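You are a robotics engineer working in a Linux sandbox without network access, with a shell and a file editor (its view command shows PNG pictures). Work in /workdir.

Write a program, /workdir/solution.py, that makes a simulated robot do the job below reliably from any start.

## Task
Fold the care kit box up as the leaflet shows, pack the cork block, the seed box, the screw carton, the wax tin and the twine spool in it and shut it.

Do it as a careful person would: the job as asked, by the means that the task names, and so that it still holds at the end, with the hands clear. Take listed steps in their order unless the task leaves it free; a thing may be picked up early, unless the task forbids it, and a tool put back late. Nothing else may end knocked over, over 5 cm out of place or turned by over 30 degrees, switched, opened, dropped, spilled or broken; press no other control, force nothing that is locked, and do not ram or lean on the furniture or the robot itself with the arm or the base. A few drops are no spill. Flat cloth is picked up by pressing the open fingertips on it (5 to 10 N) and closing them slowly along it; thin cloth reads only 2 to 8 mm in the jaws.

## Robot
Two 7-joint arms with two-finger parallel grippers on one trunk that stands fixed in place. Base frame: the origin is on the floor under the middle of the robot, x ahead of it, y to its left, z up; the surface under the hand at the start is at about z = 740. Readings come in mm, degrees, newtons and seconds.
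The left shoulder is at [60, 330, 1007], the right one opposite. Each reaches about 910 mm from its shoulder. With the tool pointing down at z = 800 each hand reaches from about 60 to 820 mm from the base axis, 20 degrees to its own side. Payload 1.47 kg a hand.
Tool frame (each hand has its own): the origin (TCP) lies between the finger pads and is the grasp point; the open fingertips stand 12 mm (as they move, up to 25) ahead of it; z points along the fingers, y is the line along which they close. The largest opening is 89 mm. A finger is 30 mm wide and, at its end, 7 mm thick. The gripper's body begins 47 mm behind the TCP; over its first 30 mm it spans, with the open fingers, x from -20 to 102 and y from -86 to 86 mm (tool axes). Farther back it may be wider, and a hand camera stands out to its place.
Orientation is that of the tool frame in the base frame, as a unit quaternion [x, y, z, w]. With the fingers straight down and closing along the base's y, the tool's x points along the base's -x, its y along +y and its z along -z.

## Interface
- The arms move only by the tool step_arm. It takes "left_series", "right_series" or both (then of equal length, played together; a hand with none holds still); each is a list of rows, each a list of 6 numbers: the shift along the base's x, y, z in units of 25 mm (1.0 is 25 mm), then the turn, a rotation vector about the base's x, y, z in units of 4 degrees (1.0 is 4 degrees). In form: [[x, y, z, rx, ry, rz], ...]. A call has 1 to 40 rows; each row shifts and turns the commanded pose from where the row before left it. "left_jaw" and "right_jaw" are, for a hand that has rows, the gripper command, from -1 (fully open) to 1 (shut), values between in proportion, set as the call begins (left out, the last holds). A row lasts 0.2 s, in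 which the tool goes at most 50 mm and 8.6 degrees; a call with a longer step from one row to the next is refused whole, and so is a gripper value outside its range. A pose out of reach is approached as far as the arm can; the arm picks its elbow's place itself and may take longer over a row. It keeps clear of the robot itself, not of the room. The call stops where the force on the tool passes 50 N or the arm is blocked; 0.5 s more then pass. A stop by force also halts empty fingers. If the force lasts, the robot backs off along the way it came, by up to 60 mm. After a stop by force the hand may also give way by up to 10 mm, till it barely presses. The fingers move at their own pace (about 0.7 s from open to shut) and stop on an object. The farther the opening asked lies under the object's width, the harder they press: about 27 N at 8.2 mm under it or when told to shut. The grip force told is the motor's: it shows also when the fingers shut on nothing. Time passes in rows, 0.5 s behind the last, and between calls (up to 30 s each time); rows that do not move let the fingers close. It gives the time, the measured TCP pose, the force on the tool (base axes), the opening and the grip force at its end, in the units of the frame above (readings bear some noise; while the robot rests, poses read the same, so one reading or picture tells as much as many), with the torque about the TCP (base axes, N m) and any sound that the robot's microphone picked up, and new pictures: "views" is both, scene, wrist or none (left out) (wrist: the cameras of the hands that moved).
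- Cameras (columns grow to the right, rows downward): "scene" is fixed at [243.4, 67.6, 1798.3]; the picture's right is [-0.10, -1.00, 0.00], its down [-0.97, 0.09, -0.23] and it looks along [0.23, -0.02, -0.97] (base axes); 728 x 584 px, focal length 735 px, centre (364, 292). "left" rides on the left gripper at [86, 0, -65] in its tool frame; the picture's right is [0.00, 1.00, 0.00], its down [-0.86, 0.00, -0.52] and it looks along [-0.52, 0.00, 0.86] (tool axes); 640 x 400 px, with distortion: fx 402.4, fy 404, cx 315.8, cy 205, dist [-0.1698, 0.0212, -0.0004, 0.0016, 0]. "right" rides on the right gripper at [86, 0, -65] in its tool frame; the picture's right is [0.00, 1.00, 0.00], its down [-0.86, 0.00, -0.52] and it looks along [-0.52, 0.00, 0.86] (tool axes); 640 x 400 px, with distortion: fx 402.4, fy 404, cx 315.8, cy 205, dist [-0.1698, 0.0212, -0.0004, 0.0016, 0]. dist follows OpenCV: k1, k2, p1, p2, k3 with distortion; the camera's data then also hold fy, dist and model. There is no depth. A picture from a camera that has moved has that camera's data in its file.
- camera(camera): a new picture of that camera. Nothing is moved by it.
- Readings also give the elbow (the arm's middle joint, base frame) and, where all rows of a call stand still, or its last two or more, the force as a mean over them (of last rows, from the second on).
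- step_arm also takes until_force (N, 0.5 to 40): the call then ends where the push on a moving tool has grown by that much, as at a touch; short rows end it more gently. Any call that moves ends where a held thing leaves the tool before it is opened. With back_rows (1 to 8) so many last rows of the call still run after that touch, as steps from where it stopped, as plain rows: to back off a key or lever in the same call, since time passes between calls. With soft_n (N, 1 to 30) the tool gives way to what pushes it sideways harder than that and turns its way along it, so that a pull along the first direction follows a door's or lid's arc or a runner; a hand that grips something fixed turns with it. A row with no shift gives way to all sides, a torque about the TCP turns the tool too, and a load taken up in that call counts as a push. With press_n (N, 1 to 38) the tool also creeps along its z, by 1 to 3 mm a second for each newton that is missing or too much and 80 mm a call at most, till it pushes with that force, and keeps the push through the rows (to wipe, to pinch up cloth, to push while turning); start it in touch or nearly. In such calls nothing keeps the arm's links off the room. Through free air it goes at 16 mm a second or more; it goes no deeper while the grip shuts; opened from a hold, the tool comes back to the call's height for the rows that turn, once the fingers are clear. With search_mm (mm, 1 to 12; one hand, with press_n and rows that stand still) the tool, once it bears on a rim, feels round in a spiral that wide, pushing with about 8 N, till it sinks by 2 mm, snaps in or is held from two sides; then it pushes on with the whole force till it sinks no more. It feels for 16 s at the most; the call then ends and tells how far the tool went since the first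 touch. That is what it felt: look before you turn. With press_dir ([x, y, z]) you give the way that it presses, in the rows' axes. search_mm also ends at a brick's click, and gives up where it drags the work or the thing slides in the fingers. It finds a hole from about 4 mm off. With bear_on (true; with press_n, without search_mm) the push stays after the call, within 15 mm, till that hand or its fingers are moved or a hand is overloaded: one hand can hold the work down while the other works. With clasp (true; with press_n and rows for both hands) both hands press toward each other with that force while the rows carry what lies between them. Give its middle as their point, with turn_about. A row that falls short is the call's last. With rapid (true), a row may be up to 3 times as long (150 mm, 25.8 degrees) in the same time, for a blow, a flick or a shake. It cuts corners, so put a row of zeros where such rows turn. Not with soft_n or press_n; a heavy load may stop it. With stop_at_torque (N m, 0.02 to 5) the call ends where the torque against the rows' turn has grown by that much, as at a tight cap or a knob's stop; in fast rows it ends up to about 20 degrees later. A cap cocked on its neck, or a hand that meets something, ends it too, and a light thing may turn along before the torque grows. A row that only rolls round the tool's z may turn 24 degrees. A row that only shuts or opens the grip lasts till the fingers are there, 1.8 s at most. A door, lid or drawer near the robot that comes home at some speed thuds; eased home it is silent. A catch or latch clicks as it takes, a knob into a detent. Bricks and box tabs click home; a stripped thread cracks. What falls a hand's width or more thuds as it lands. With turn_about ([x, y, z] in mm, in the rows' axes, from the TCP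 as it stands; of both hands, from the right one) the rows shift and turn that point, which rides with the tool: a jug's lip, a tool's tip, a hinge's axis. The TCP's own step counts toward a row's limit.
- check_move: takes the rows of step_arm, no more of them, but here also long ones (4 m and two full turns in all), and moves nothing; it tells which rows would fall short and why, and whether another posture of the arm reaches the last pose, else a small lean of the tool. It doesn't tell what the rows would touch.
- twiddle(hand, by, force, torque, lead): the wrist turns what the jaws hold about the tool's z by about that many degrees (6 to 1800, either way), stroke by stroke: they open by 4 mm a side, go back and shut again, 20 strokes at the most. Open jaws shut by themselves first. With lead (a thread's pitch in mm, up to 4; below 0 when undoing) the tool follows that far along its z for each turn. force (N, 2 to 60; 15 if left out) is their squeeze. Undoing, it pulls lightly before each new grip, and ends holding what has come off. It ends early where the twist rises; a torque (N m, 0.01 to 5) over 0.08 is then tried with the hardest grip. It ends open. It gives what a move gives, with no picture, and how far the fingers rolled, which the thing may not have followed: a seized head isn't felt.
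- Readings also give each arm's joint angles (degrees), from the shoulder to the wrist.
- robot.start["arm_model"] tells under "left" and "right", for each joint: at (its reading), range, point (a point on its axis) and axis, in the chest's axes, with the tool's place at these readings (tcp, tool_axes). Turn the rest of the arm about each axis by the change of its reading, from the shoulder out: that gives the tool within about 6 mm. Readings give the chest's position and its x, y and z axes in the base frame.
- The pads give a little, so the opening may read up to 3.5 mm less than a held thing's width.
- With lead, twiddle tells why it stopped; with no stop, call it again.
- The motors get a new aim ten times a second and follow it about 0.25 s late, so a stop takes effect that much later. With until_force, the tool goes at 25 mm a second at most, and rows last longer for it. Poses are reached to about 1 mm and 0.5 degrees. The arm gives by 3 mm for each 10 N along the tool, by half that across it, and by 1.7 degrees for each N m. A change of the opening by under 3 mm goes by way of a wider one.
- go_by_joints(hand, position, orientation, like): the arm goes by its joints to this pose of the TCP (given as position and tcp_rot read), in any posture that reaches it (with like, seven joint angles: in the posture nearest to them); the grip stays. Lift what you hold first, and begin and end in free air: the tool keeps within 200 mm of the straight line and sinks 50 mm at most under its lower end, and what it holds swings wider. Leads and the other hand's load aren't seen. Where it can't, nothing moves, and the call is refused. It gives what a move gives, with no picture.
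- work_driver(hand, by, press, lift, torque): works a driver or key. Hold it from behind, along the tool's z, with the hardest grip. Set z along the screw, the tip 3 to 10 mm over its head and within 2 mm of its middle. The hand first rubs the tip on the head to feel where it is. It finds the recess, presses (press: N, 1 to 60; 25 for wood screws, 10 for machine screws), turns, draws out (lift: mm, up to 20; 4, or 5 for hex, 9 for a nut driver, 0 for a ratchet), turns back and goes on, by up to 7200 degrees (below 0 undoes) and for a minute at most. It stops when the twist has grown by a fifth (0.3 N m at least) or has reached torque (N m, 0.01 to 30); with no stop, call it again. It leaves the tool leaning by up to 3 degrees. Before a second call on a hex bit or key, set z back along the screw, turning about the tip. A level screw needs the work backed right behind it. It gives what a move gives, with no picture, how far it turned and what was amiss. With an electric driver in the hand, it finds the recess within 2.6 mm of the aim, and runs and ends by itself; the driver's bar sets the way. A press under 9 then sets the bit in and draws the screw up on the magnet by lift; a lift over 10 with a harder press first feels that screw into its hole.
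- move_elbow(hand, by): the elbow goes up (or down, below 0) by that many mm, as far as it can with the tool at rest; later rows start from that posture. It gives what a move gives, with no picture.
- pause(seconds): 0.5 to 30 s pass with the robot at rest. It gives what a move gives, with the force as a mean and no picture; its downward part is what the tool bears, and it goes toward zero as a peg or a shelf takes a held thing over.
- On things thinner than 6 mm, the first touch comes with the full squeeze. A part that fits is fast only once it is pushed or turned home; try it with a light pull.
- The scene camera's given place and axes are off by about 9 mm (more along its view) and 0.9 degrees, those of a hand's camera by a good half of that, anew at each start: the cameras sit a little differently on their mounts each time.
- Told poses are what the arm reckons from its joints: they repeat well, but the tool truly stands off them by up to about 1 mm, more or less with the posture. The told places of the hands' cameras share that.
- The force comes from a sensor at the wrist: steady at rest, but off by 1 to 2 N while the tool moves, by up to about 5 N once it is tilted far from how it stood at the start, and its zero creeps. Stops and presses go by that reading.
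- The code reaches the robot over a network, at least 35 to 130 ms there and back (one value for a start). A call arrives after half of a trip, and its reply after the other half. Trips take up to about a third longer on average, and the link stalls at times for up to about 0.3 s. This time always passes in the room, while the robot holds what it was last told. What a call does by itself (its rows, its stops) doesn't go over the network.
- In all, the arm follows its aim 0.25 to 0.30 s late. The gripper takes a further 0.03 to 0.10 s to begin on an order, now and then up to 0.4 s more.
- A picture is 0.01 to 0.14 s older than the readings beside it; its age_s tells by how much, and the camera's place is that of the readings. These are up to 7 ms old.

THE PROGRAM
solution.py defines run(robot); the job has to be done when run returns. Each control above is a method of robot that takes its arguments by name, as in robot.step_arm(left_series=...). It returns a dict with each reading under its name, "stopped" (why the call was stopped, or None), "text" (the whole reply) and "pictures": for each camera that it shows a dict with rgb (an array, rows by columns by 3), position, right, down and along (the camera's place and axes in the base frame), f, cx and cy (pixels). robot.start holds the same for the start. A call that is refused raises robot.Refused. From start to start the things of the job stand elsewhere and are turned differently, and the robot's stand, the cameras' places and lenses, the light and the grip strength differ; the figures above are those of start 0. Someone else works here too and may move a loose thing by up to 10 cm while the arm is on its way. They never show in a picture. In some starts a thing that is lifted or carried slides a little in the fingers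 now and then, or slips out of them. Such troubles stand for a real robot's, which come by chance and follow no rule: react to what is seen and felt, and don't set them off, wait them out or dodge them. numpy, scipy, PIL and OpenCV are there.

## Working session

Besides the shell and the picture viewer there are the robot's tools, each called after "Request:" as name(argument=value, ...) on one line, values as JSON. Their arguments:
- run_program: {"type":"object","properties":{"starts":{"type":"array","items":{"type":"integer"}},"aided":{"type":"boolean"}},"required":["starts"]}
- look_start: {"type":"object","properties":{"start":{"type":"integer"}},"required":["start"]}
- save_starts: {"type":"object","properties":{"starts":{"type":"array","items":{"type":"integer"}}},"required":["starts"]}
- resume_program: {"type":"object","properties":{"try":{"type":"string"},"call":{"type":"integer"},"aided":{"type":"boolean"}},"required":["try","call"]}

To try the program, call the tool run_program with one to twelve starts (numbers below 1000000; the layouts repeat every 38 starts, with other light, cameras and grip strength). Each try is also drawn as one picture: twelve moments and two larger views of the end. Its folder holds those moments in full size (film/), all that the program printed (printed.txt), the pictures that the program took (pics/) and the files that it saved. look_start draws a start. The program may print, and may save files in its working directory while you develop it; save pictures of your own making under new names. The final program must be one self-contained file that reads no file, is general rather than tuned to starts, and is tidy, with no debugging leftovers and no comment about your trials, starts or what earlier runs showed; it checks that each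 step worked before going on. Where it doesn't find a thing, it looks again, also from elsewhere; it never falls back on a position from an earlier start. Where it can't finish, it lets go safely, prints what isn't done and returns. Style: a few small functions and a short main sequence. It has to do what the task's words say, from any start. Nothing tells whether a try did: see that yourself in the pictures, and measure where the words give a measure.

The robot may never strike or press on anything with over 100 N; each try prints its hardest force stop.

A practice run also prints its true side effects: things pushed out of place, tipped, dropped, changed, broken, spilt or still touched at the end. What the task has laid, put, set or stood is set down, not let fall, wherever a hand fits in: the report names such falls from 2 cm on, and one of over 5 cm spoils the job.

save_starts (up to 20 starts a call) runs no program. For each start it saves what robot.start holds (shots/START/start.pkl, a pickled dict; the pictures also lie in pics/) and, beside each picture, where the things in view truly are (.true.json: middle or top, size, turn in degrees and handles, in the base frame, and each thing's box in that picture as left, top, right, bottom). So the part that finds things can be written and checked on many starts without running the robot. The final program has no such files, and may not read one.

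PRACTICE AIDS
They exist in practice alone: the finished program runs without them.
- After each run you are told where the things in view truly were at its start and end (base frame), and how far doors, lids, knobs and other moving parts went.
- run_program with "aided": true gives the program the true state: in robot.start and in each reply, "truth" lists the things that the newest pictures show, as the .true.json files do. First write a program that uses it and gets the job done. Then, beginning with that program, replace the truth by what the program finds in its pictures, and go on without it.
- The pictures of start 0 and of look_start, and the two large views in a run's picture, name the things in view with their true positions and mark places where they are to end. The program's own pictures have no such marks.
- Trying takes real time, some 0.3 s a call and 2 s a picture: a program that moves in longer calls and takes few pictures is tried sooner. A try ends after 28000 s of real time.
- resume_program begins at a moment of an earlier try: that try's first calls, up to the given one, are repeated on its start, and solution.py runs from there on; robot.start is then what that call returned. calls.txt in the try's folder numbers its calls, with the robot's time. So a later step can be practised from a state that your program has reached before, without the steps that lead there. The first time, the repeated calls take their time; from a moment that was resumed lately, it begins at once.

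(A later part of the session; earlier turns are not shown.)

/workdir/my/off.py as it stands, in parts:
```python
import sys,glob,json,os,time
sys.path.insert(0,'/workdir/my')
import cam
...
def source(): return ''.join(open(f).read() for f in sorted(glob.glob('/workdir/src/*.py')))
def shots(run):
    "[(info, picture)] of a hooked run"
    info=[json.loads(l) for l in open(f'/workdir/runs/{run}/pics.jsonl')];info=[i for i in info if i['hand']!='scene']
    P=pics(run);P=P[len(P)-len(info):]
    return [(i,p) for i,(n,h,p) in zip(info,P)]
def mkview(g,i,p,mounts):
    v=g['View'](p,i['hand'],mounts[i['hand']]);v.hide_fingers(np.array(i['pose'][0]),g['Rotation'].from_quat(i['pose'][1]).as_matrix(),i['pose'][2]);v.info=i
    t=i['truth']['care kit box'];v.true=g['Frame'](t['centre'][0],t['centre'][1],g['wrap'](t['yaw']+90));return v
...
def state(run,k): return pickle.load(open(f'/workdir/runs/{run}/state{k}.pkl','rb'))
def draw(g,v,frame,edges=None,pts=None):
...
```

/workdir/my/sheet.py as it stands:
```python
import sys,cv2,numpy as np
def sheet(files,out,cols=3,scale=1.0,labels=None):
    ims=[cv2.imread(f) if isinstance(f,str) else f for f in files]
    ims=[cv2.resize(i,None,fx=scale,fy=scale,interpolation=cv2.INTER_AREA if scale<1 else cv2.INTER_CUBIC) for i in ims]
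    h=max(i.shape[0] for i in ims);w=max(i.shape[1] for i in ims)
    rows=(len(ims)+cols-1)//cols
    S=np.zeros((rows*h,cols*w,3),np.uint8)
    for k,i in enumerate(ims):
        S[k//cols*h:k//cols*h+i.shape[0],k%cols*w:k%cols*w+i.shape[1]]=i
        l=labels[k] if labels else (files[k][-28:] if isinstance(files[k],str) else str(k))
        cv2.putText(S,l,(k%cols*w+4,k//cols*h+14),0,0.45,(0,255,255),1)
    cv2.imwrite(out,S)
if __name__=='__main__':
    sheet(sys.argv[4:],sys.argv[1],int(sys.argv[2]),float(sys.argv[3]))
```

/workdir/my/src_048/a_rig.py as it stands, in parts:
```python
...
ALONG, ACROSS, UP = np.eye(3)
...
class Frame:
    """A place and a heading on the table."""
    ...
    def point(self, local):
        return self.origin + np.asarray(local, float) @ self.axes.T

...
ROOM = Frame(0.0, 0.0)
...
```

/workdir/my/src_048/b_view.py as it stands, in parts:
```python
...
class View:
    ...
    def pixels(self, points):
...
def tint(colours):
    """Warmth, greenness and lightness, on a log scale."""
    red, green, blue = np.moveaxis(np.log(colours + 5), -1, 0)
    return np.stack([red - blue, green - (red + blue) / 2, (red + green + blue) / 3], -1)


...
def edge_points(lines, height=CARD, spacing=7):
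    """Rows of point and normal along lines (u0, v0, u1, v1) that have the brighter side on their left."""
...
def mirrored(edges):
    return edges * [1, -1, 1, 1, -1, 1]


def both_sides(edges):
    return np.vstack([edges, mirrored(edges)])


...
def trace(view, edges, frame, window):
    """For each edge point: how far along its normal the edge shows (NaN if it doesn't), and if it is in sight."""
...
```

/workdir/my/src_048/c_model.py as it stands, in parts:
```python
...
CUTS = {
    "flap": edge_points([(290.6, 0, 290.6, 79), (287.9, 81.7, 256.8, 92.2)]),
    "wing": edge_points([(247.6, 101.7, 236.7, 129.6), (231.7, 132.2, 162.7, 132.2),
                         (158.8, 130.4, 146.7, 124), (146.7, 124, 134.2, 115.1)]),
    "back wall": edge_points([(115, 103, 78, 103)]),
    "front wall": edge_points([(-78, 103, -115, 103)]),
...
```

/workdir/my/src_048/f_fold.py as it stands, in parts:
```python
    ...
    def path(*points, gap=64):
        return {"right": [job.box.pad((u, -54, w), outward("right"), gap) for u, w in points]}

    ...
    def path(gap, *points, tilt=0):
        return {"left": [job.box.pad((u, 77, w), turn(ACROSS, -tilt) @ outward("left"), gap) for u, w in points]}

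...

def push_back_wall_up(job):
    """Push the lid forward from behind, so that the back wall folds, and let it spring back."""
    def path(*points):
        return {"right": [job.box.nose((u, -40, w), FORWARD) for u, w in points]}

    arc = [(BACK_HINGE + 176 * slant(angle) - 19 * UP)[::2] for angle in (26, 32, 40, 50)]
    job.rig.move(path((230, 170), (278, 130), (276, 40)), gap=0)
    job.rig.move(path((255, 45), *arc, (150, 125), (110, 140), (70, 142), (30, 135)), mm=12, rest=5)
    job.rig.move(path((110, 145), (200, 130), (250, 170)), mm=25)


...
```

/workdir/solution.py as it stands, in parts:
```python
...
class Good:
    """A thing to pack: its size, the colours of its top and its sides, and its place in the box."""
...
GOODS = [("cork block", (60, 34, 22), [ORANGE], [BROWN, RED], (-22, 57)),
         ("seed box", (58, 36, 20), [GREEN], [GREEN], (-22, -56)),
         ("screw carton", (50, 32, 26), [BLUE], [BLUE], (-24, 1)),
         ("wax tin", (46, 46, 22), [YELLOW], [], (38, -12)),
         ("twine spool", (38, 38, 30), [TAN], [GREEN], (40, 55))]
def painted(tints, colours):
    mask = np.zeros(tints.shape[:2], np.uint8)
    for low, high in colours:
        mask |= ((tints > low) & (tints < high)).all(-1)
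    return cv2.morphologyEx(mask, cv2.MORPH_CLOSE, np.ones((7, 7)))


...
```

View /tmp/a.png

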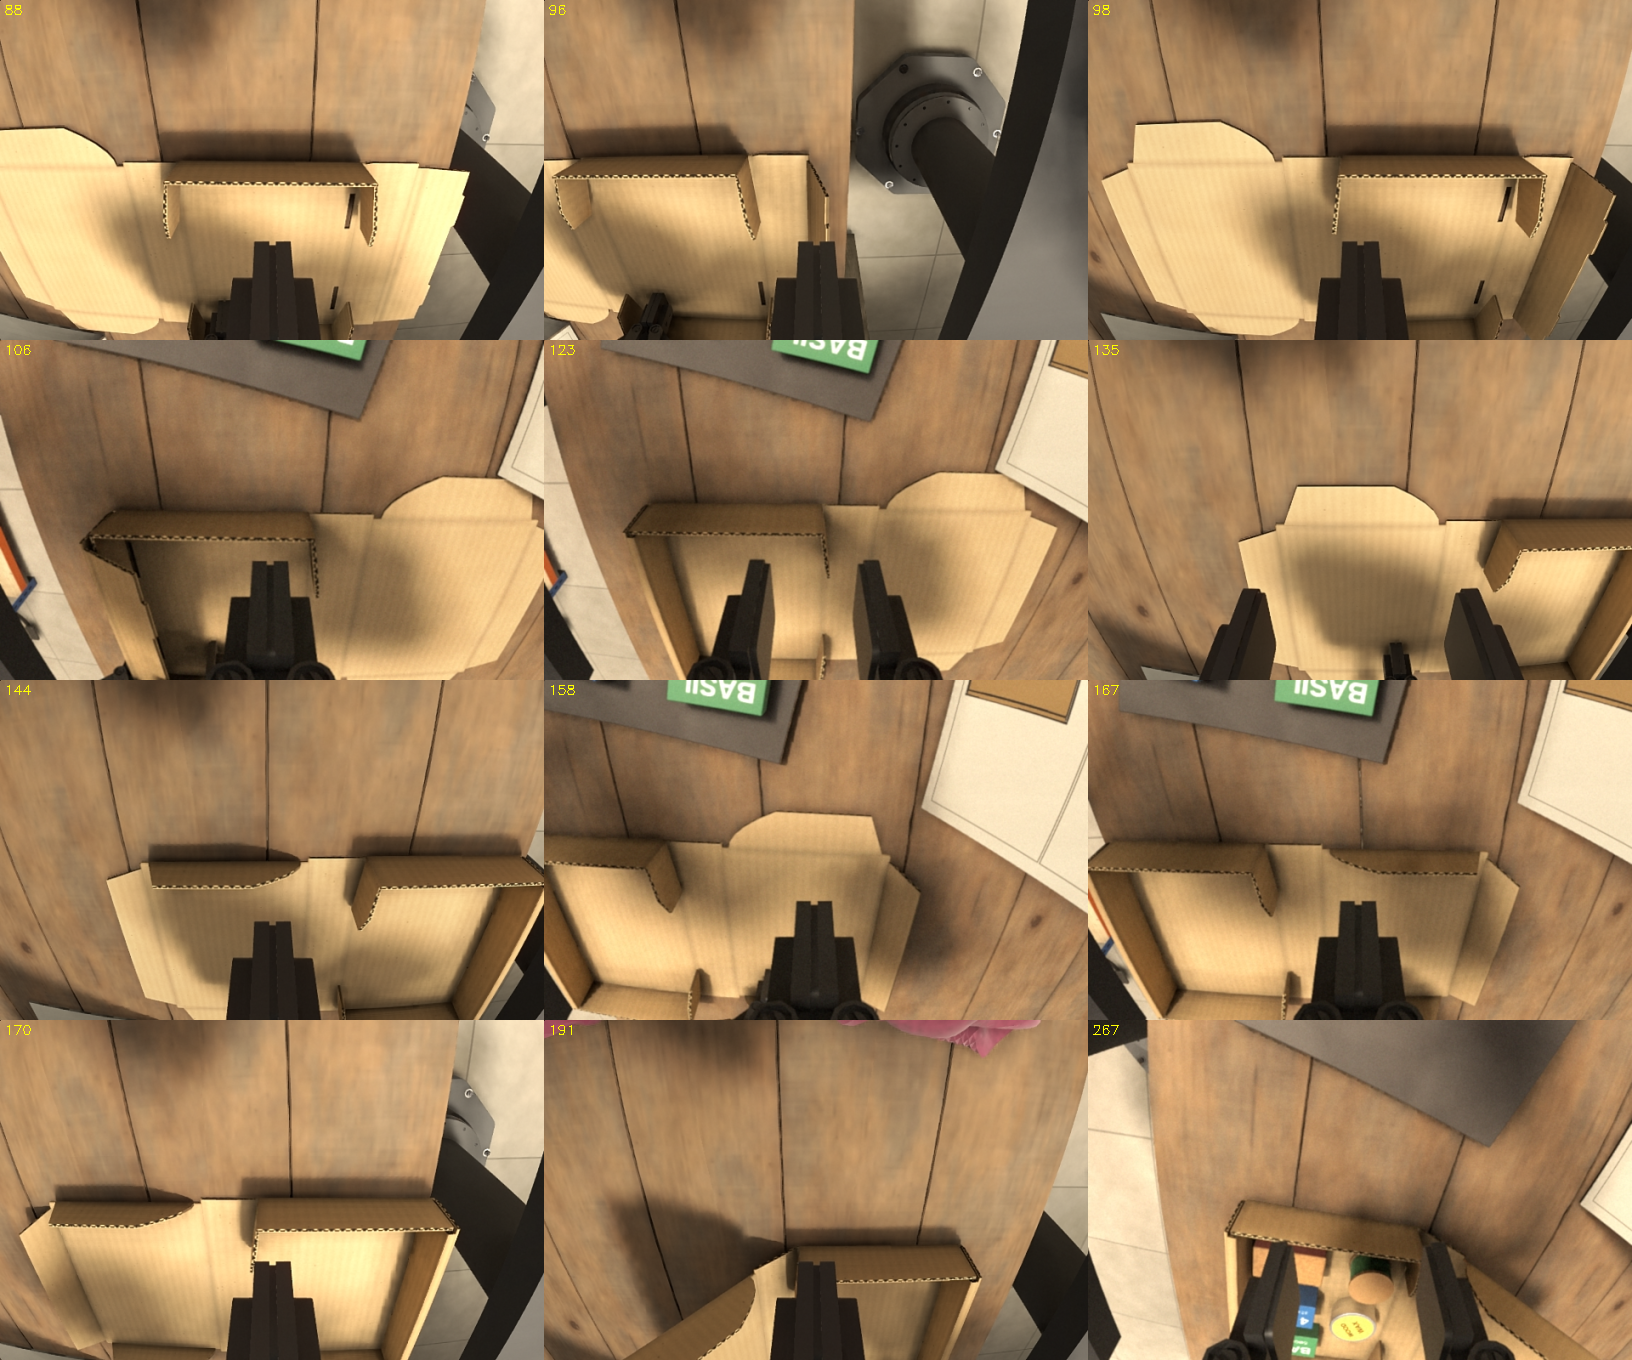

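```bash
cd /workdir && cat > /tmp/t5.py <<'E'
import sys;sys.path.insert(0,'/workdir/my')
from off import *
g={};exec(source(),g);globals().update(g)
C={'side':edge_points([(62,101,-60,101)],44.8),'out':edge_points([(-75.4,95,-75.4,-90)],46),'in':edge_points([(-66.5,-90,-66.5,90)],46),'foot':edge_points([(-64,60,-64,-90)]),
 'farfoot':edge_points([(-55,-100,60,-100)]),'sidefoot':edge_points([(-60,103,60,103)],0),'bw':CUTS['back wall'],'wingtop':edge_points([(230,97,165,97)],36),'wingfoot':edge_points([(165,97.6,230,97.6)],0),'wing':CUTS['wing'][5:14],'flap':both_sides(CUTS['flap'][:10])}
print(list(C))
for n in (4,7,12,3):
    S=shots(f'048_start{n}');mounts=state(f'048_start{n}',2)['mounts']
    for i,p in S:
        if not any(w in i['where'] for w in('lid','wing','back_wall')): continue
        v=mkview(g,i,p,mounts);out=[]
        for k,e in C.items():
            o,s=trace(v,e if v.hand=='left' else mirrored(e),v.true,5)
            m=np.nanmedian(o) if np.isfinite(o).sum()>2 else np.nan
            out.append('%4.1f %2d/%2d'%(m,(np.abs(o-m)<1.2).sum(),s.sum()) if np.isfinite(m) else ' '*10)
        print('%2d %3d %s'%(n,i['n'],v.hand[0]),'|'.join(out))
E
python3 /tmp/t5.py 2>/dev/null
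```

```text
['side', 'out', 'in', 'foot', 'farfoot', 'sidefoot', 'bw', 'wingtop', 'wingfoot', 'wing', 'flap']
 4 118 l  2.8 11/17|-0.2 11/24|-2.0 23/23|          |-1.5  4/ 4|-3.8  7/17| 0.2  5/ 5|          |          | 2.0  9/ 9|-0.5 20/20
 4 130 r  1.1  9/10| 1.0  9/ 9|-2.5 11/11|-3.6 16/20|          |-2.8 13/15|-1.5  5/ 5|          |          |-0.5  9/ 9|          
 4 139 r  2.5 12/16| 0.5 18/18|-1.8 21/21|-4.2 10/21|-2.0 13/13|-3.6 12/17|-1.0  5/ 5| 2.2  9/ 9|-4.0  9/ 9|          |-2.5 20/20
 4 153 l  1.4  8/12|          |-4.0 15/15|-4.5 13/21|-0.5 16/16|-3.6 12/17|-1.5  5/ 5|          |          |-1.5  9/ 9|-0.2 16/20
 4 162 l  2.0 11/17| 1.8  6/25|-3.0 26/26|-3.8  3/21| 0.2 16/16|-3.9 12/17|-1.0  5/ 5| 1.5  9/ 9|-4.2  5/ 9|          | 4.8  8/20
 4 165 r  2.6  9/12| 0.5 23/23|-1.5 23/23|-4.2 15/21|          |-3.5 11/17|-0.8  5/ 5| 2.0  8/ 9|-4.2  5/ 9|          |          
 4 186 r  2.2  8/ 9| 1.2 16/16|-2.5 15/15|-4.0 10/20|          |-3.5  8/11|          |          |          |          |          
 4 278 l  2.4  7/11|-0.8 11/11| 0.2  4/ 4|          |          |-1.0  8/17|          |          |          |          |          
 4 295 r -1.8  5/ 5| 2.0  7/ 7|          |          |          |          |          |          |          |          |          
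 4 297 l -2.5 17/17| 0.5  3/ 3|-1.2 13/13|          |          |-1.4  3/17|          |          |          |          |          
 7 123 l  0.8  9/13| 0.2 17/25|-1.8 23/23|-2.0  7/18| 0.2  3/ 3|-1.5 10/17|-0.8  5/ 5|          |          | 1.5  8/ 9|-0.4 20/20
 7 135 r  2.8 10/12| 1.2 10/11|-3.0 13/13|-4.2  3/21|-3.2  3/ 3|-4.5  6/17|-0.2  5/ 5|          |          |-0.2  9/ 9|-0.4  4/ 4
 7 144 r  3.8  9/17| 0.8 19/20|-2.2 20/23|-1.8  3/21|-1.6 14/16|-3.8  9/17|-1.2  5/ 5| 1.5  6/ 9|-2.2  9/ 9|          |-0.5 18/20
 7 158 l -1.8  9/11| 3.1  8/ 8|-1.8 11/11|-2.4  3/20| 3.0 15/16| 0.0  5/16|-3.8  5/ 5|          |          |-2.5  9/ 9|-1.0 18/20
 7 167 l -0.1 11/17|-0.2 16/22|-1.5 26/26|-3.0  7/21| 1.5 16/16|-2.0  9/17|-2.0  5/ 5| 1.5  8/ 8|-3.4  3/ 9|          | 3.8 19/20
 7 170 r  2.5 10/17| 0.2 20/21|-1.5 21/21|-3.0 12/21|-2.2  4/ 4|-4.0 15/17|-1.5  5/ 5| 1.8  6/ 9|-3.0  9/ 9|          |          
 7 191 r  3.6  8/10| 0.5 14/14|-1.8 14/14|-1.8  9/18|          |-4.2  4/12|          |          |          |          |          
 7 267 l  2.0  5/11| 0.8  5/ 5|          |          |          |-3.1  5/17|          |          |          |          |          
 7 284 r -2.8  5/ 9| 0.8 14/14|-1.5  9/ 9|          |          |-3.2 16/17|          |          |          |          |          
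 7 286 l  0.0  9/17|-0.2 11/11| 0.0 23/23|          |          |-2.0  3/17|          |          |          |          |          
12 119 l  2.0  6/13|-1.1 16/16|-0.2 14/14|-4.0  6/ 8| 0.5  6/ 6|-3.0 10/16|-2.5  5/ 5|          |          |-2.2  9/ 9| 1.2 20/20
12 131 r  1.5  6/11|-0.8  2/11|-0.5 13/13|-4.6  3/21|          |-2.2 15/16|-1.8  5/ 5|          |          | 0.0  9/ 9|          
12 140 r  1.8 12/17|-0.8 21/22|-0.8 25/25|          | 0.0 16/16|-2.5 15/17|-1.2  5/ 5| 1.4  7/ 8|-4.5  7/ 9|          |-0.2 20/20
12 154 l  2.0  7/ 9| 0.4  5/ 6|-2.2  9/ 9|          |-1.4 15/16|-3.5  8/14|-1.8  5/ 5|          |          |-1.8  9/ 9| 0.5 18/20
12 163 l  1.1 10/16| 0.0  9/19|-1.8 21/21|-2.5  3/21| 0.0 14/14|-3.2 13/17|-2.2  5/ 5| 0.5  9/ 9|-2.9  8/ 9|          |          
12 166 r  1.8 13/14|-0.1 23/24|-1.2 24/24|          |-0.5  5/ 5|-3.0 13/17|-0.5  5/ 5| 2.5  9/ 9|          |          |          
12 187 r  2.2  8/10|-0.5 17/17|-0.9 16/16|-3.8 13/21|          |-3.2 10/13|          |          |          |          |          
12 263 l  2.6 10/10|          |          |          |          |-2.8  6/17|          |          |          |          |          
12 280 r  0.4  0/ 4| 0.0 17/17|-1.0 11/11|          |          |          |          |          |          |          |          
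12 282 l -2.2  8/17| 0.0 22/22|-0.5 22/22|          |          | 0.5 10/17|          |          |          |          |          
 3 115 l  1.5 12/17|-0.8 16/23|-1.5 22/23|-3.2  4/18|-0.8  4/ 4|-2.5  9/17|-0.5  5/ 5|          |          | 2.2  9/ 9|-0.2 17/20
 3 127 r  3.0 10/13| 0.8 14/14|-2.8 16/16|-3.8 12/21|-2.5  4/ 4|-4.1  5/17| 0.0  5/ 5|          |          | 0.2  9/ 9|          
 3 136 r  3.2 10/17| 0.5 23/24|-2.0 26/26|-4.0 12/21|-1.1 15/16|-4.1 12/17|-1.2  5/ 5| 1.8  6/ 7|-3.8  9/ 9|          |-0.2 19/20
 3 150 l -1.2  8/10| 0.0  6/ 6|-1.5  9/ 9|-4.2  5/18| 2.0 15/16| 0.1  4/15|-3.5  5/ 5|          |          |-2.2  9/ 9|-0.5 20/20
 3 159 l  0.8 11/17|-0.6 13/20|-1.0 21/23|-4.2  5/21| 1.0 14/16|-2.2  7/17|-1.2  5/ 5| 3.4  7/ 9|-2.1  4/ 9|          | 0.5 19/20
 3 162 r  3.4  7/14| 0.2 25/25|-1.5 25/25|-3.8 15/21|-1.2  6/ 6|-3.8  8/17|-1.8  5/ 5| 1.2  6/ 9|-3.1  8/ 9|          | 2.5 20/20
```

```bash
cd /workdir && cat > /tmp/t7.py <<'E'
import sys;sys.path.insert(0,'/workdir/my')
from off import *
from sheet import sheet
g={};exec(source(),g);globals().update(g);ims=[]
for n in (4,7,12):
    S=shots(f'048_start{n}');st=state(f'048_start{n}',2);mounts=st['mounts']
    P=[(i,p) for i,p in S if 'pick' in i['where']]
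    L=[(i,p) for i,p in S if 'look_for' in i['where']]+[[(i,p) for i,p in S if 'shut' in i['where']][0]]
    for (i,p),name in ((P[0],'cork block'),(P[-2],'wax tin'),(P[-1],'twine spool'),(L[0],'cork block'),(L[-1],'cork block')):
        v=mkview(g,i,p,mounts);good=[Good(*d) for d in GOODS if d[0]==name][0];t=i['truth'][name]
        tints=tint(cv2.GaussianBlur(v.rgb,(0,0),1))-st['ground']['wood']['left']
        im=draw(g,v,ROOM)
        for m,c in((painted(tints,good.top),(0,255,0)),(painted(tints,good.sides),(255,0,255))):
            cv2.drawContours(im,cv2.findContours(m,cv2.RETR_LIST,cv2.CHAIN_APPROX_NONE)[0],-1,c,1)
        F=Frame(*t['centre'][:2],t['yaw']);q=v.pixels(F.point(good.rim+(t['centre'][2]-740+good.height/2)*UP))
        cv2.polylines(im,[q.round().astype(np.int32)],True,(255,255,0),1)
        if (i,p) in P or 1:
            c=q.mean(0).astype(int);x=np.clip(c[0]-160,0,320);y=np.clip(c[1]-130,0,140);im=im[y:y+260,x:x+320]
        ims.append(im)
sheet(ims,'/tmp/a.png',5,1)
E
python3 /tmp/t7.py 2>&1 | tail -3
```

```text
(no output)
```

View /tmp/a.png

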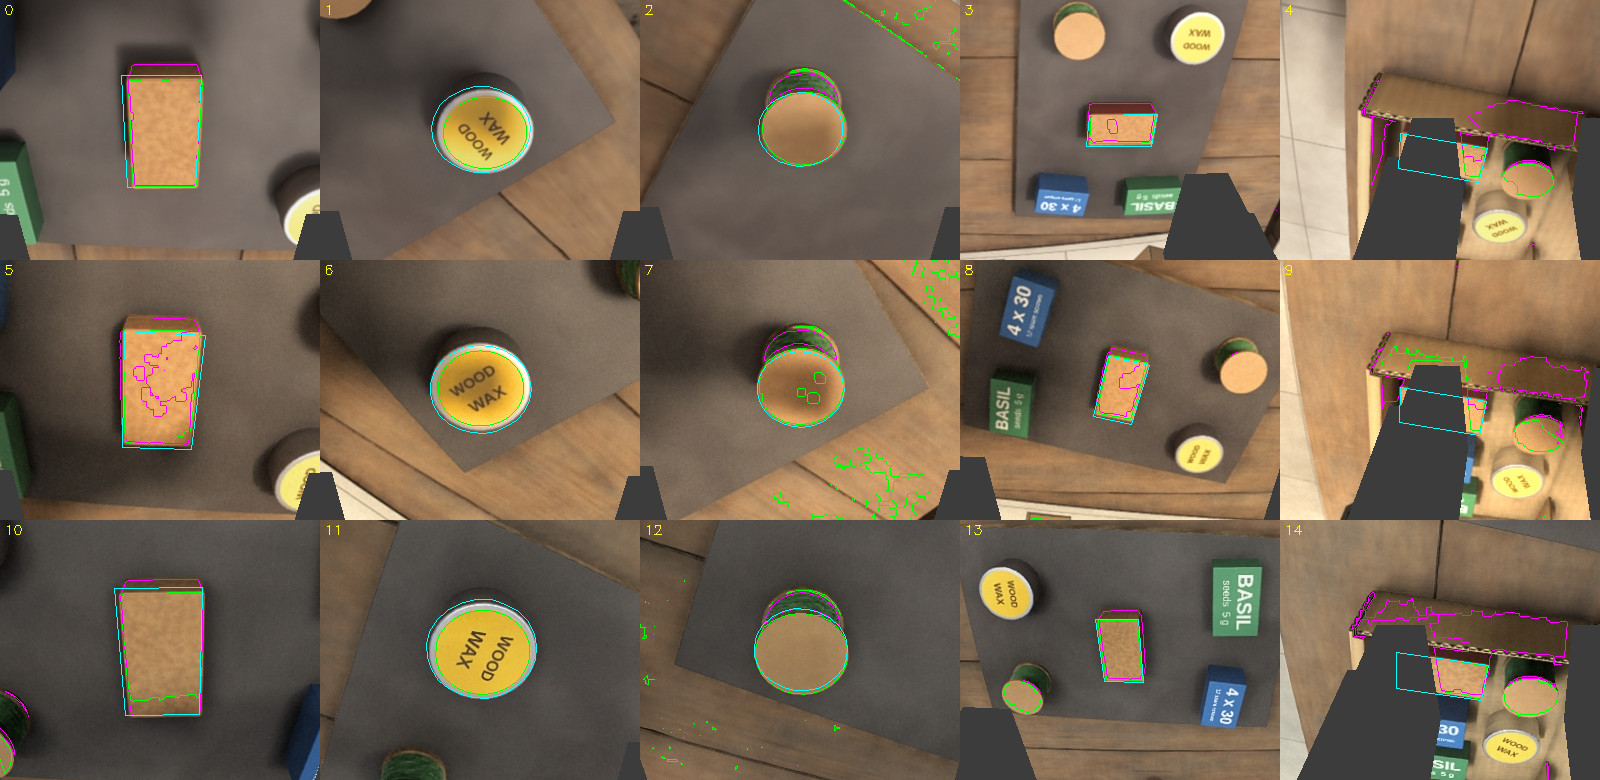

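```bash
cd /workdir; wc -l src/*.py my/*.py; cat src/a_rig.py src/b_view.py
```

```text
  224 src/a_rig.py
  177 src/b_view.py
   48 src/c_model.py
   56 src/d_ground.py
  144 src/e_job.py
  227 src/f_fold.py
   96 src/g_goods.py
  104 src/h_pack.py
  101 src/i_shut.py
   26 my/cam.py
   45 my/close_ok.py
   45 my/e1.py
   95 my/hook.py
  209 my/lib.py
   20 my/maps.py
   41 my/off.py
   14 my/sheet.py
    5 my/sub.py
 1677 total
"""Fold the care kit box, pack the five goods in it and shut it.

Lengths are in mm, angles in degrees. In the box's frame u runs from the middle
of its base toward the lid, v to the left and w up from the table.
"""
import re

import cv2
import numpy as np
from scipy.optimize import least_squares
from scipy.spatial.transform import Rotation

TABLE = 740.0
CARD = 2.7
TIP = 24.5            # shut fingertips, ahead of the TCP
HALF_FINGER = 15.0
WRIST = 240.0         # wrist, behind the TCP
REACH = 700.0         # wrist, from the shoulder
ALONG, ACROSS, UP = np.eye(3)
SIDE = {"left": 1, "right": -1}
OTHER = {"left": "right", "right": "left"}
SLID_OUT = "left the tool"
SHOULDER = {"left": np.array([60.0, 330.0, 1007.0]), "right": np.array([60.0, -330.0, 1007.0])}


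class Trouble(Exception):
    """A step of the job could not be done."""


# ---------------------------------------------------------------- geometry

def unit(vector):
    return np.asarray(vector, float) / np.linalg.norm(vector)


def turn(axis, angle):
    return Rotation.from_rotvec(unit(axis) * np.radians(angle)).as_matrix()


def heading(angle):
    return turn(UP, angle)[:, 0]


def bearing(vector):
    return np.degrees(np.arctan2(vector[1], vector[0]))


def wrap(angle, period=360):
    return (angle + period / 2) % period - period / 2


def down(azimuth):
    """Tool axes with the fingers straight down and the camera toward this azimuth."""
    return turn(UP, azimuth) @ np.diag([1.0, -1.0, -1.0])


def outward(hand):
    return down(90 * SIDE[hand])


def tip_ahead(gap):
    """How far the fingertips stand ahead of the TCP at this opening."""
    return 25 - 13 * ((gap - 12) / 77) ** 2


class Frame:
    """A place and a heading on the table."""

    def __init__(self, x, y, yaw=0.0):
        self.x, self.y, self.yaw = x, y, yaw
        self.origin = np.array([x, y, TABLE])
        self.axes = turn(UP, yaw)

    def point(self, local):
        return self.origin + np.asarray(local, float) @ self.axes.T

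    def local(self, point):
        return (np.asarray(point, float) - self.origin) @ self.axes

    def tips(self, local, tool):
        """The pose that has the middle of the shut fingertips at this point."""
        return self.point(local - TIP * tool[:, 2]), self.axes @ tool

    def nose(self, local, tool, ahead=TIP):
        """The pose that has the fingertips' edge that faces away from the camera at this point."""
        return self.point(local - ahead * tool[:, 2] + HALF_FINGER * tool[:, 0]), self.axes @ tool

    def pad(self, local, tool, gap):
        """The pose that has the tip of the pad that is nearer to the robot at this point."""
        across = tool[:, 1] * np.sign(tool[0, 1])
        return self.point(local - tip_ahead(gap) * tool[:, 2] + gap / 2 * across), self.axes @ tool


ROOM = Frame(0.0, 0.0)


def roll(hand, position, tool):
    """The camera's azimuth, counted from the way that the arm points."""
    return wrap(bearing(tool[:, 0]) - bearing(position - SHOULDER[hand]))


def within_reach(hand, position, tool):
    """Lean the tool about its fingertips as little as the arm's reach needs."""
    tips = position + TIP * tool[:, 2]
    axis = np.cross(UP, SHOULDER[hand] - position)
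    for lean in range(26):
        leaned = turn(axis, lean) @ tool
        if np.linalg.norm(tips - (TIP + WRIST) * leaned[:, 2] - SHOULDER[hand]) <= REACH:
            break
    return tips - TIP * leaned[:, 2], leaned


def row(shift, spin=(0, 0, 0)):
    return [*(np.asarray(shift, float) / 25), *(np.asarray(spin, float) / 4)]


STILL = row((0, 0, 0))


# ---------------------------------------------------------------- the robot

class Rig:
    """The robot, its latest readings and what is known of its hand cameras."""

    def __init__(self, robot):
        self.robot = robot
        self.now = robot.start
        self.clicks = 0
        self.mounts = {hand: np.zeros(6) for hand in SIDE}

    def call(self, control, **arguments):
        self.now = getattr(self.robot, control)(**arguments)
        self.clicks += sum(line.count("click") for line in self.now["text"].splitlines() if "heard" in line)
        return self.now["stopped"]

    def pose(self, hand):
        tool = Rotation.from_quat(self.now[hand + "_tcp_rot"]).as_matrix()
        return np.array(self.now[hand + "_position"], float), tool

    def tips(self, hand):
        position, tool = self.pose(hand)
        return position + TIP * tool[:, 2]

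    def force(self, hand):
        return np.array(self.now[hand + "_contact_force"], float)

    def gap(self, hand):
        return self.now[hand + "_finger_gap"]

    def look(self, hand):
        view = View(self.robot.camera(camera=hand)["pictures"][hand], hand, self.mounts[hand])
        view.hide_fingers(*self.pose(hand), self.gap(hand))
        return view

    def settle(self, hand, position, tool):
        """Go by the joints to a pose, with the elbow up and the wrist unwound."""
        side = SIDE[hand]
        like = [-side * bearing(position - SHOULDER[hand]), 15, 0, 110, 0, 60, side * roll(hand, position, tool)]
        self.call("go_by_joints", hand=hand, position=position.tolist(),
                  orientation=Rotation.from_matrix(tool).as_quat().tolist(), like=[float(a) for a in like])

    def rows(self, paths, mm, degrees):
        """Rows that take each hand through its poses, the hands keeping in step."""
        at = {hand: self.pose(hand) for hand in paths}
        rows = {hand: [] for hand in paths}
        for k in range(max(map(len, paths.values()))):
            legs = {}
            for hand, path in paths.items():
                goal = within_reach(hand, *path[min(k, len(path) - 1)])
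                spin = Rotation.from_matrix(goal[1] @ at[hand][1].T).as_rotvec()
                legs[hand] = goal[0] - at[hand][0], np.degrees(spin)
                at[hand] = goal
            count = 1 + int(max(max(np.linalg.norm(shift) / mm, np.linalg.norm(spin) / degrees)
                                for shift, spin in legs.values()))
            for hand, (shift, spin) in legs.items():
                rows[hand] += [row(shift / count, spin / count)] * count
        return rows

    def play(self, rows, gap=None, **options):
        """Play the rows; tell why they were stopped, if they were."""
        for first in range(0, len(next(iter(rows.values()))), 40):
            arguments = {hand + "_series": series[first:first + 40] for hand, series in rows.items()}
            if gap is not None and first == 0:
                arguments.update({hand + "_jaw": float(np.clip(1 - gap / 44.5, -1, 1)) for hand in rows})
            stopped = self.call("step_arm", **arguments, **options)
            if stopped:
                return stopped
        return None

    def attempt(self, paths, mm=40, degrees=8, gap=None, rest=0, **options):
        rows = self.rows(paths, mm, degrees)
        return self.play({hand: series + [STILL] * rest for hand, series in rows.items()}, gap, **options)

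    def move(self, paths, **options):
        """Move along the paths to their end, also when card slides out of the fingers on the way."""
        for _ in range(4):
            stopped = self.attempt(paths, **options)
            if not stopped or SLID_OUT not in stopped:
                break
            paths = {hand: path[np.argmin([np.linalg.norm(pose[0] - self.pose(hand)[0]) for pose in path]):]
                     for hand, path in paths.items()}
        if stopped:
            raise Trouble(stopped)

    def swing(self, hand, position, tool):
        """A path to a pose on which the wrist rolls the way that its joint allows."""
        start, now = self.pose(hand)
        change = roll(hand, position, tool) - roll(hand, start, now)
        steps = [(start + (position - start) * share, turn(UP, change * share) @ now) for share in (1 / 3, 2 / 3)]
        return {hand: (steps if abs(change) > 120 else []) + [(position, tool)]}

    def grip(self, hand, gap):
        self.play({hand: [STILL] * 4}, gap)
        return self.gap(hand)

    def press(self, hand, newtons, direction, rows, **options):
        """Play the rows while pressing, also on from where card slides out of the fingers."""
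        for _ in range(4):
            stopped = self.play({hand: rows}, press_n=newtons, press_dir=unit(direction).tolist(), **options)
            if not stopped or SLID_OUT not in stopped:
                break
            rows = rows[int(re.search(r"\d+", stopped).group()) - 1:]
        if stopped:
            raise Trouble(stopped)


# ---------------------------------------------------------------- pictures

class View:
    """A hand camera's picture; mount corrects the camera's place and axes, in its own axes."""

    def __init__(self, picture, hand, mount):
        self.picture, self.hand = picture, hand
        self.rgb = np.array(picture["rgb"], np.float32)
        self.place(mount)

    def place(self, mount):
        told = np.column_stack([self.picture[axis] for axis in ("right", "down", "along")])
        self.position = self.picture["position"] + told @ mount[:3]
        self.axes = told @ Rotation.from_rotvec(np.radians(mount[3:])).as_matrix()

    def pixels(self, points):
        seen = (points - self.position) @ self.axes
        depth = np.maximum(seen[..., 2], 1.0)
        x, y = seen[..., 0] / depth, seen[..., 1] / depth
        k1, k2, p1, p2, k3 = self.picture["dist"]
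        r = np.minimum(x * x + y * y, 1.6)
        bend = 1 + r * (k1 + r * (k2 + r * k3))
        column = x * bend + 2 * p1 * x * y + p2 * (r + 2 * x * x)
        line = y * bend + 2 * p2 * x * y + p1 * (r + 2 * y * y)
        return np.stack([self.picture["cx"] + self.picture["f"] * column,
                         self.picture["cy"] + self.picture["fy"] * line], -1)

    def hide_fingers(self, position, tool, gap):
        for side in (-1, 1):
            for wide, thick, end in ((18, 10, tip_ahead(gap) + 2), (10, 17, tip_ahead(gap) - 7)):
                corners = np.array([(x, side * y, z) for x in (-wide, wide) for y in (gap / 2 - 3, gap / 2 + thick)
                                    for z in (-25, end)])
                outline = cv2.convexHull(self.pixels(position + corners @ tool.T).astype(np.int32))
                cv2.fillConvexPoly(self.rgb, outline, (np.nan,) * 3)

    def colours(self, points, blur=0.7):
        """The colours at a 2-D array of points; NaN where the picture doesn't show them."""
        pixels = np.clip(self.pixels(points), -50, 5000).astype(np.float32)
        smooth = cv2.GaussianBlur(self.rgb, (0, 0), blur)
        return cv2.remap(smooth, pixels, None, cv2.INTER_LINEAR, borderValue=(np.nan,) * 3)

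    def brightness(self, points, blur=0.7):
        return self.colours(points, blur).mean(-1) + 10


def tint(colours):
    """Warmth, greenness and lightness, on a log scale."""
    red, green, blue = np.moveaxis(np.log(colours + 5), -1, 0)
    return np.stack([red - blue, green - (red + blue) / 2, (red + green + blue) / 3], -1)


def grid(xs, ys, height):
    return np.stack(np.broadcast_arrays(xs[:, None], ys[None, :], TABLE + height), -1)


# ---------------------------------------------------------------- finding outlines

# Card is lighter than the table, and yellower than the floor.
CARD_SHADES = np.array([(1 / 3, 1 / 3, 1 / 3), (0.7, 0.7, -0.9)]).T


def edge_points(lines, height=CARD, spacing=7):
    """Rows of point and normal along lines (u0, v0, u1, v1) that have the brighter side on their left."""
    rows = []
    for u0, v0, u1, v1 in lines:
        count = max(1, round(np.hypot(u1 - u0, v1 - v0) / spacing))
        for share in (np.arange(count) + 0.5) / count:
            rows.append([u0 + share * (u1 - u0), v0 + share * (v1 - v0), height, *unit([v1 - v0, u0 - u1, 0])])
    return np.array(rows)


def mirrored(edges):
    return edges * [1, -1, 1, 1, -1, 1]


def both_sides(edges):
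    return np.vstack([edges, mirrored(edges)])


def slopes(views, xs, ys, height):
    """How clearly the level plane at this height gets brighter along x and along y."""
    total, count = 0.0, 0.0
    for view in views:
        light = np.log(view.brightness(grid(xs, ys, height), blur=0.7 * (xs[1] - xs[0])))
        slope = np.array(np.gradient(light))
        slope /= np.hypot(*slope) + 0.08
        total, count = total + np.nan_to_num(slope), count + np.isfinite(slope)
    return (total / np.maximum(count, 1)).astype(np.float32)


def search(views, edges, around, span, yaws, step):
    """The frame, within span of a place, in which the pictures show these edges best."""
    inner = int(span / step)
    outer = inner + int(np.hypot(edges[:, 0], edges[:, 1]).max() / step) + 2
    offsets = step * np.arange(-outer, outer + 1)
    maps = {w: slopes(views, around.x + offsets, around.y + offsets, w) for w in set(edges[:, 2])}
    best, size = (-np.inf, None), 2 * inner + 1
    for yaw in yaws:
        axes = turn(UP, yaw)
        cells = np.round(edges[:, :3] @ axes.T / step).astype(int) + outer - inner
        score = np.zeros((size, size), np.float32)
        for (i, j, _), (nx, ny, _), w in zip(cells, (edges[:, 3:] @ axes.T).tolist(), edges[:, 2]):
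            score -= nx * maps[w][0, i:i + size, j:j + size] + ny * maps[w][1, i:i + size, j:j + size]
        i, j = np.unravel_index(score.argmax(), score.shape)
        if score[i, j] > best[0]:
            best = score[i, j], Frame(around.x + (i - inner) * step, around.y + (j - inner) * step, yaw)
    return best[1]


def trace(view, edges, frame, window):
    """For each edge point: how far along its normal the edge shows (NaN if it doesn't), and if it is in sight."""
    steps = np.arange(-window - 1.5, window + 1.6, 0.25)
    colours = view.colours(frame.point(edges[:, None, :3] + steps[:, None] * edges[:, None, 3:]))
    in_sight = np.isfinite(colours).all((1, 2))
    shades = np.maximum(np.nan_to_num(colours) @ CARD_SHADES, 0) + 12
    inside, outside = shades[:, :-12], shades[:, 12:]
    peak = (inside - outside + shades[:, 4:-8] - shades[:, 8:-4]).max(-1).argmax(1)
    clear = (inside / outside).max(-1)[np.arange(len(peak)), peak] > 1.15
    found = in_sight & clear & (peak > 0) & (peak < inside.shape[1] - 1)
    return np.where(found, steps[peak + 6], np.nan), in_sight & (shades[..., 0].max(1) > 55)


def refine(views, edges, frame, mounts=None, windows=(4, 2.5)):
    """Fit the frame to the traced edges; with mounts given, fit the cameras' mounts as well."""
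    hands = list(mounts or ())
    for window in windows:
        marks = []
        for view in views:
            offset = trace(view, edges, frame, window)[0]
            model, offset = edges[np.isfinite(offset)], offset[np.isfinite(offset), None]
            spots = model[:, :3] + offset * model[:, 3:]
            pixels = view.pixels(frame.point(spots))
            along = view.pixels(frame.point(spots + np.cross(model[:, 3:], UP))) - pixels
            across = along[:, ::-1] * [1, -1] / np.linalg.norm(along, axis=1, keepdims=True)
            marks.append((view, model[:, :3], pixels, across))

        def misfit(values):
            for k, hand in enumerate(hands):
                for view in views:
                    if view.hand == hand:
                        view.place(values[3 + 6 * k:9 + 6 * k])
            moved = Frame(*values[:3])
            errors = [((view.pixels(moved.point(points)) - pixels) * across).sum(1)
                      for view, points, pixels, across in marks]
            return np.concatenate(errors + [(values - first) * 0.05])

        first = np.concatenate([[frame.x, frame.y, frame.yaw]] + [mounts[hand] for hand in hands])
        values = least_squares(misfit, first, loss="cauchy", f_scale=window / 3, x_scale="jac").x
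        misfit(values)
        frame = Frame(*values[:3])
        for k, hand in enumerate(hands):
            mounts[hand] = values[3 + 6 * k:9 + 6 * k]
    return frame


def agreement(views, edges, frame):
    """The share of the edge points in sight that lie on an edge, in the direction where it is least."""
    matched, seen = np.zeros(2), np.zeros(2)
    for view in views:
        offset, in_sight = trace(view, edges, frame, 3.5)
        matched += (edges[np.abs(np.nan_to_num(offset, nan=9)) < 1.8, 3:5] ** 2).sum(0)
        seen += (edges[in_sight, 3:5] ** 2).sum(0)
    return (matched / np.maximum(seen, 8)).min()


def fold_angle(view, frame, hinge, out, up, spots, sign=1):
    """How far a panel is folded from out toward up: where its edge, swung through the picture, meets a step in light.

    The spots on its edge are given as lengths along the hinge and away from it.
    """
    angles = np.arange(-12, 135)
    arc = np.outer(np.cos(np.radians(angles)), out) + np.outer(np.sin(np.radians(angles)), up)
    light = np.log(view.brightness(frame.point([hinge + along * np.cross(out, up) + away * arc for along, away in spots])))
    steps = np.nan_to_num(light[:, 4:] - light[:, :-4]).sum(0)
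    return angles[2 + np.argmax(sign * steps)]
```

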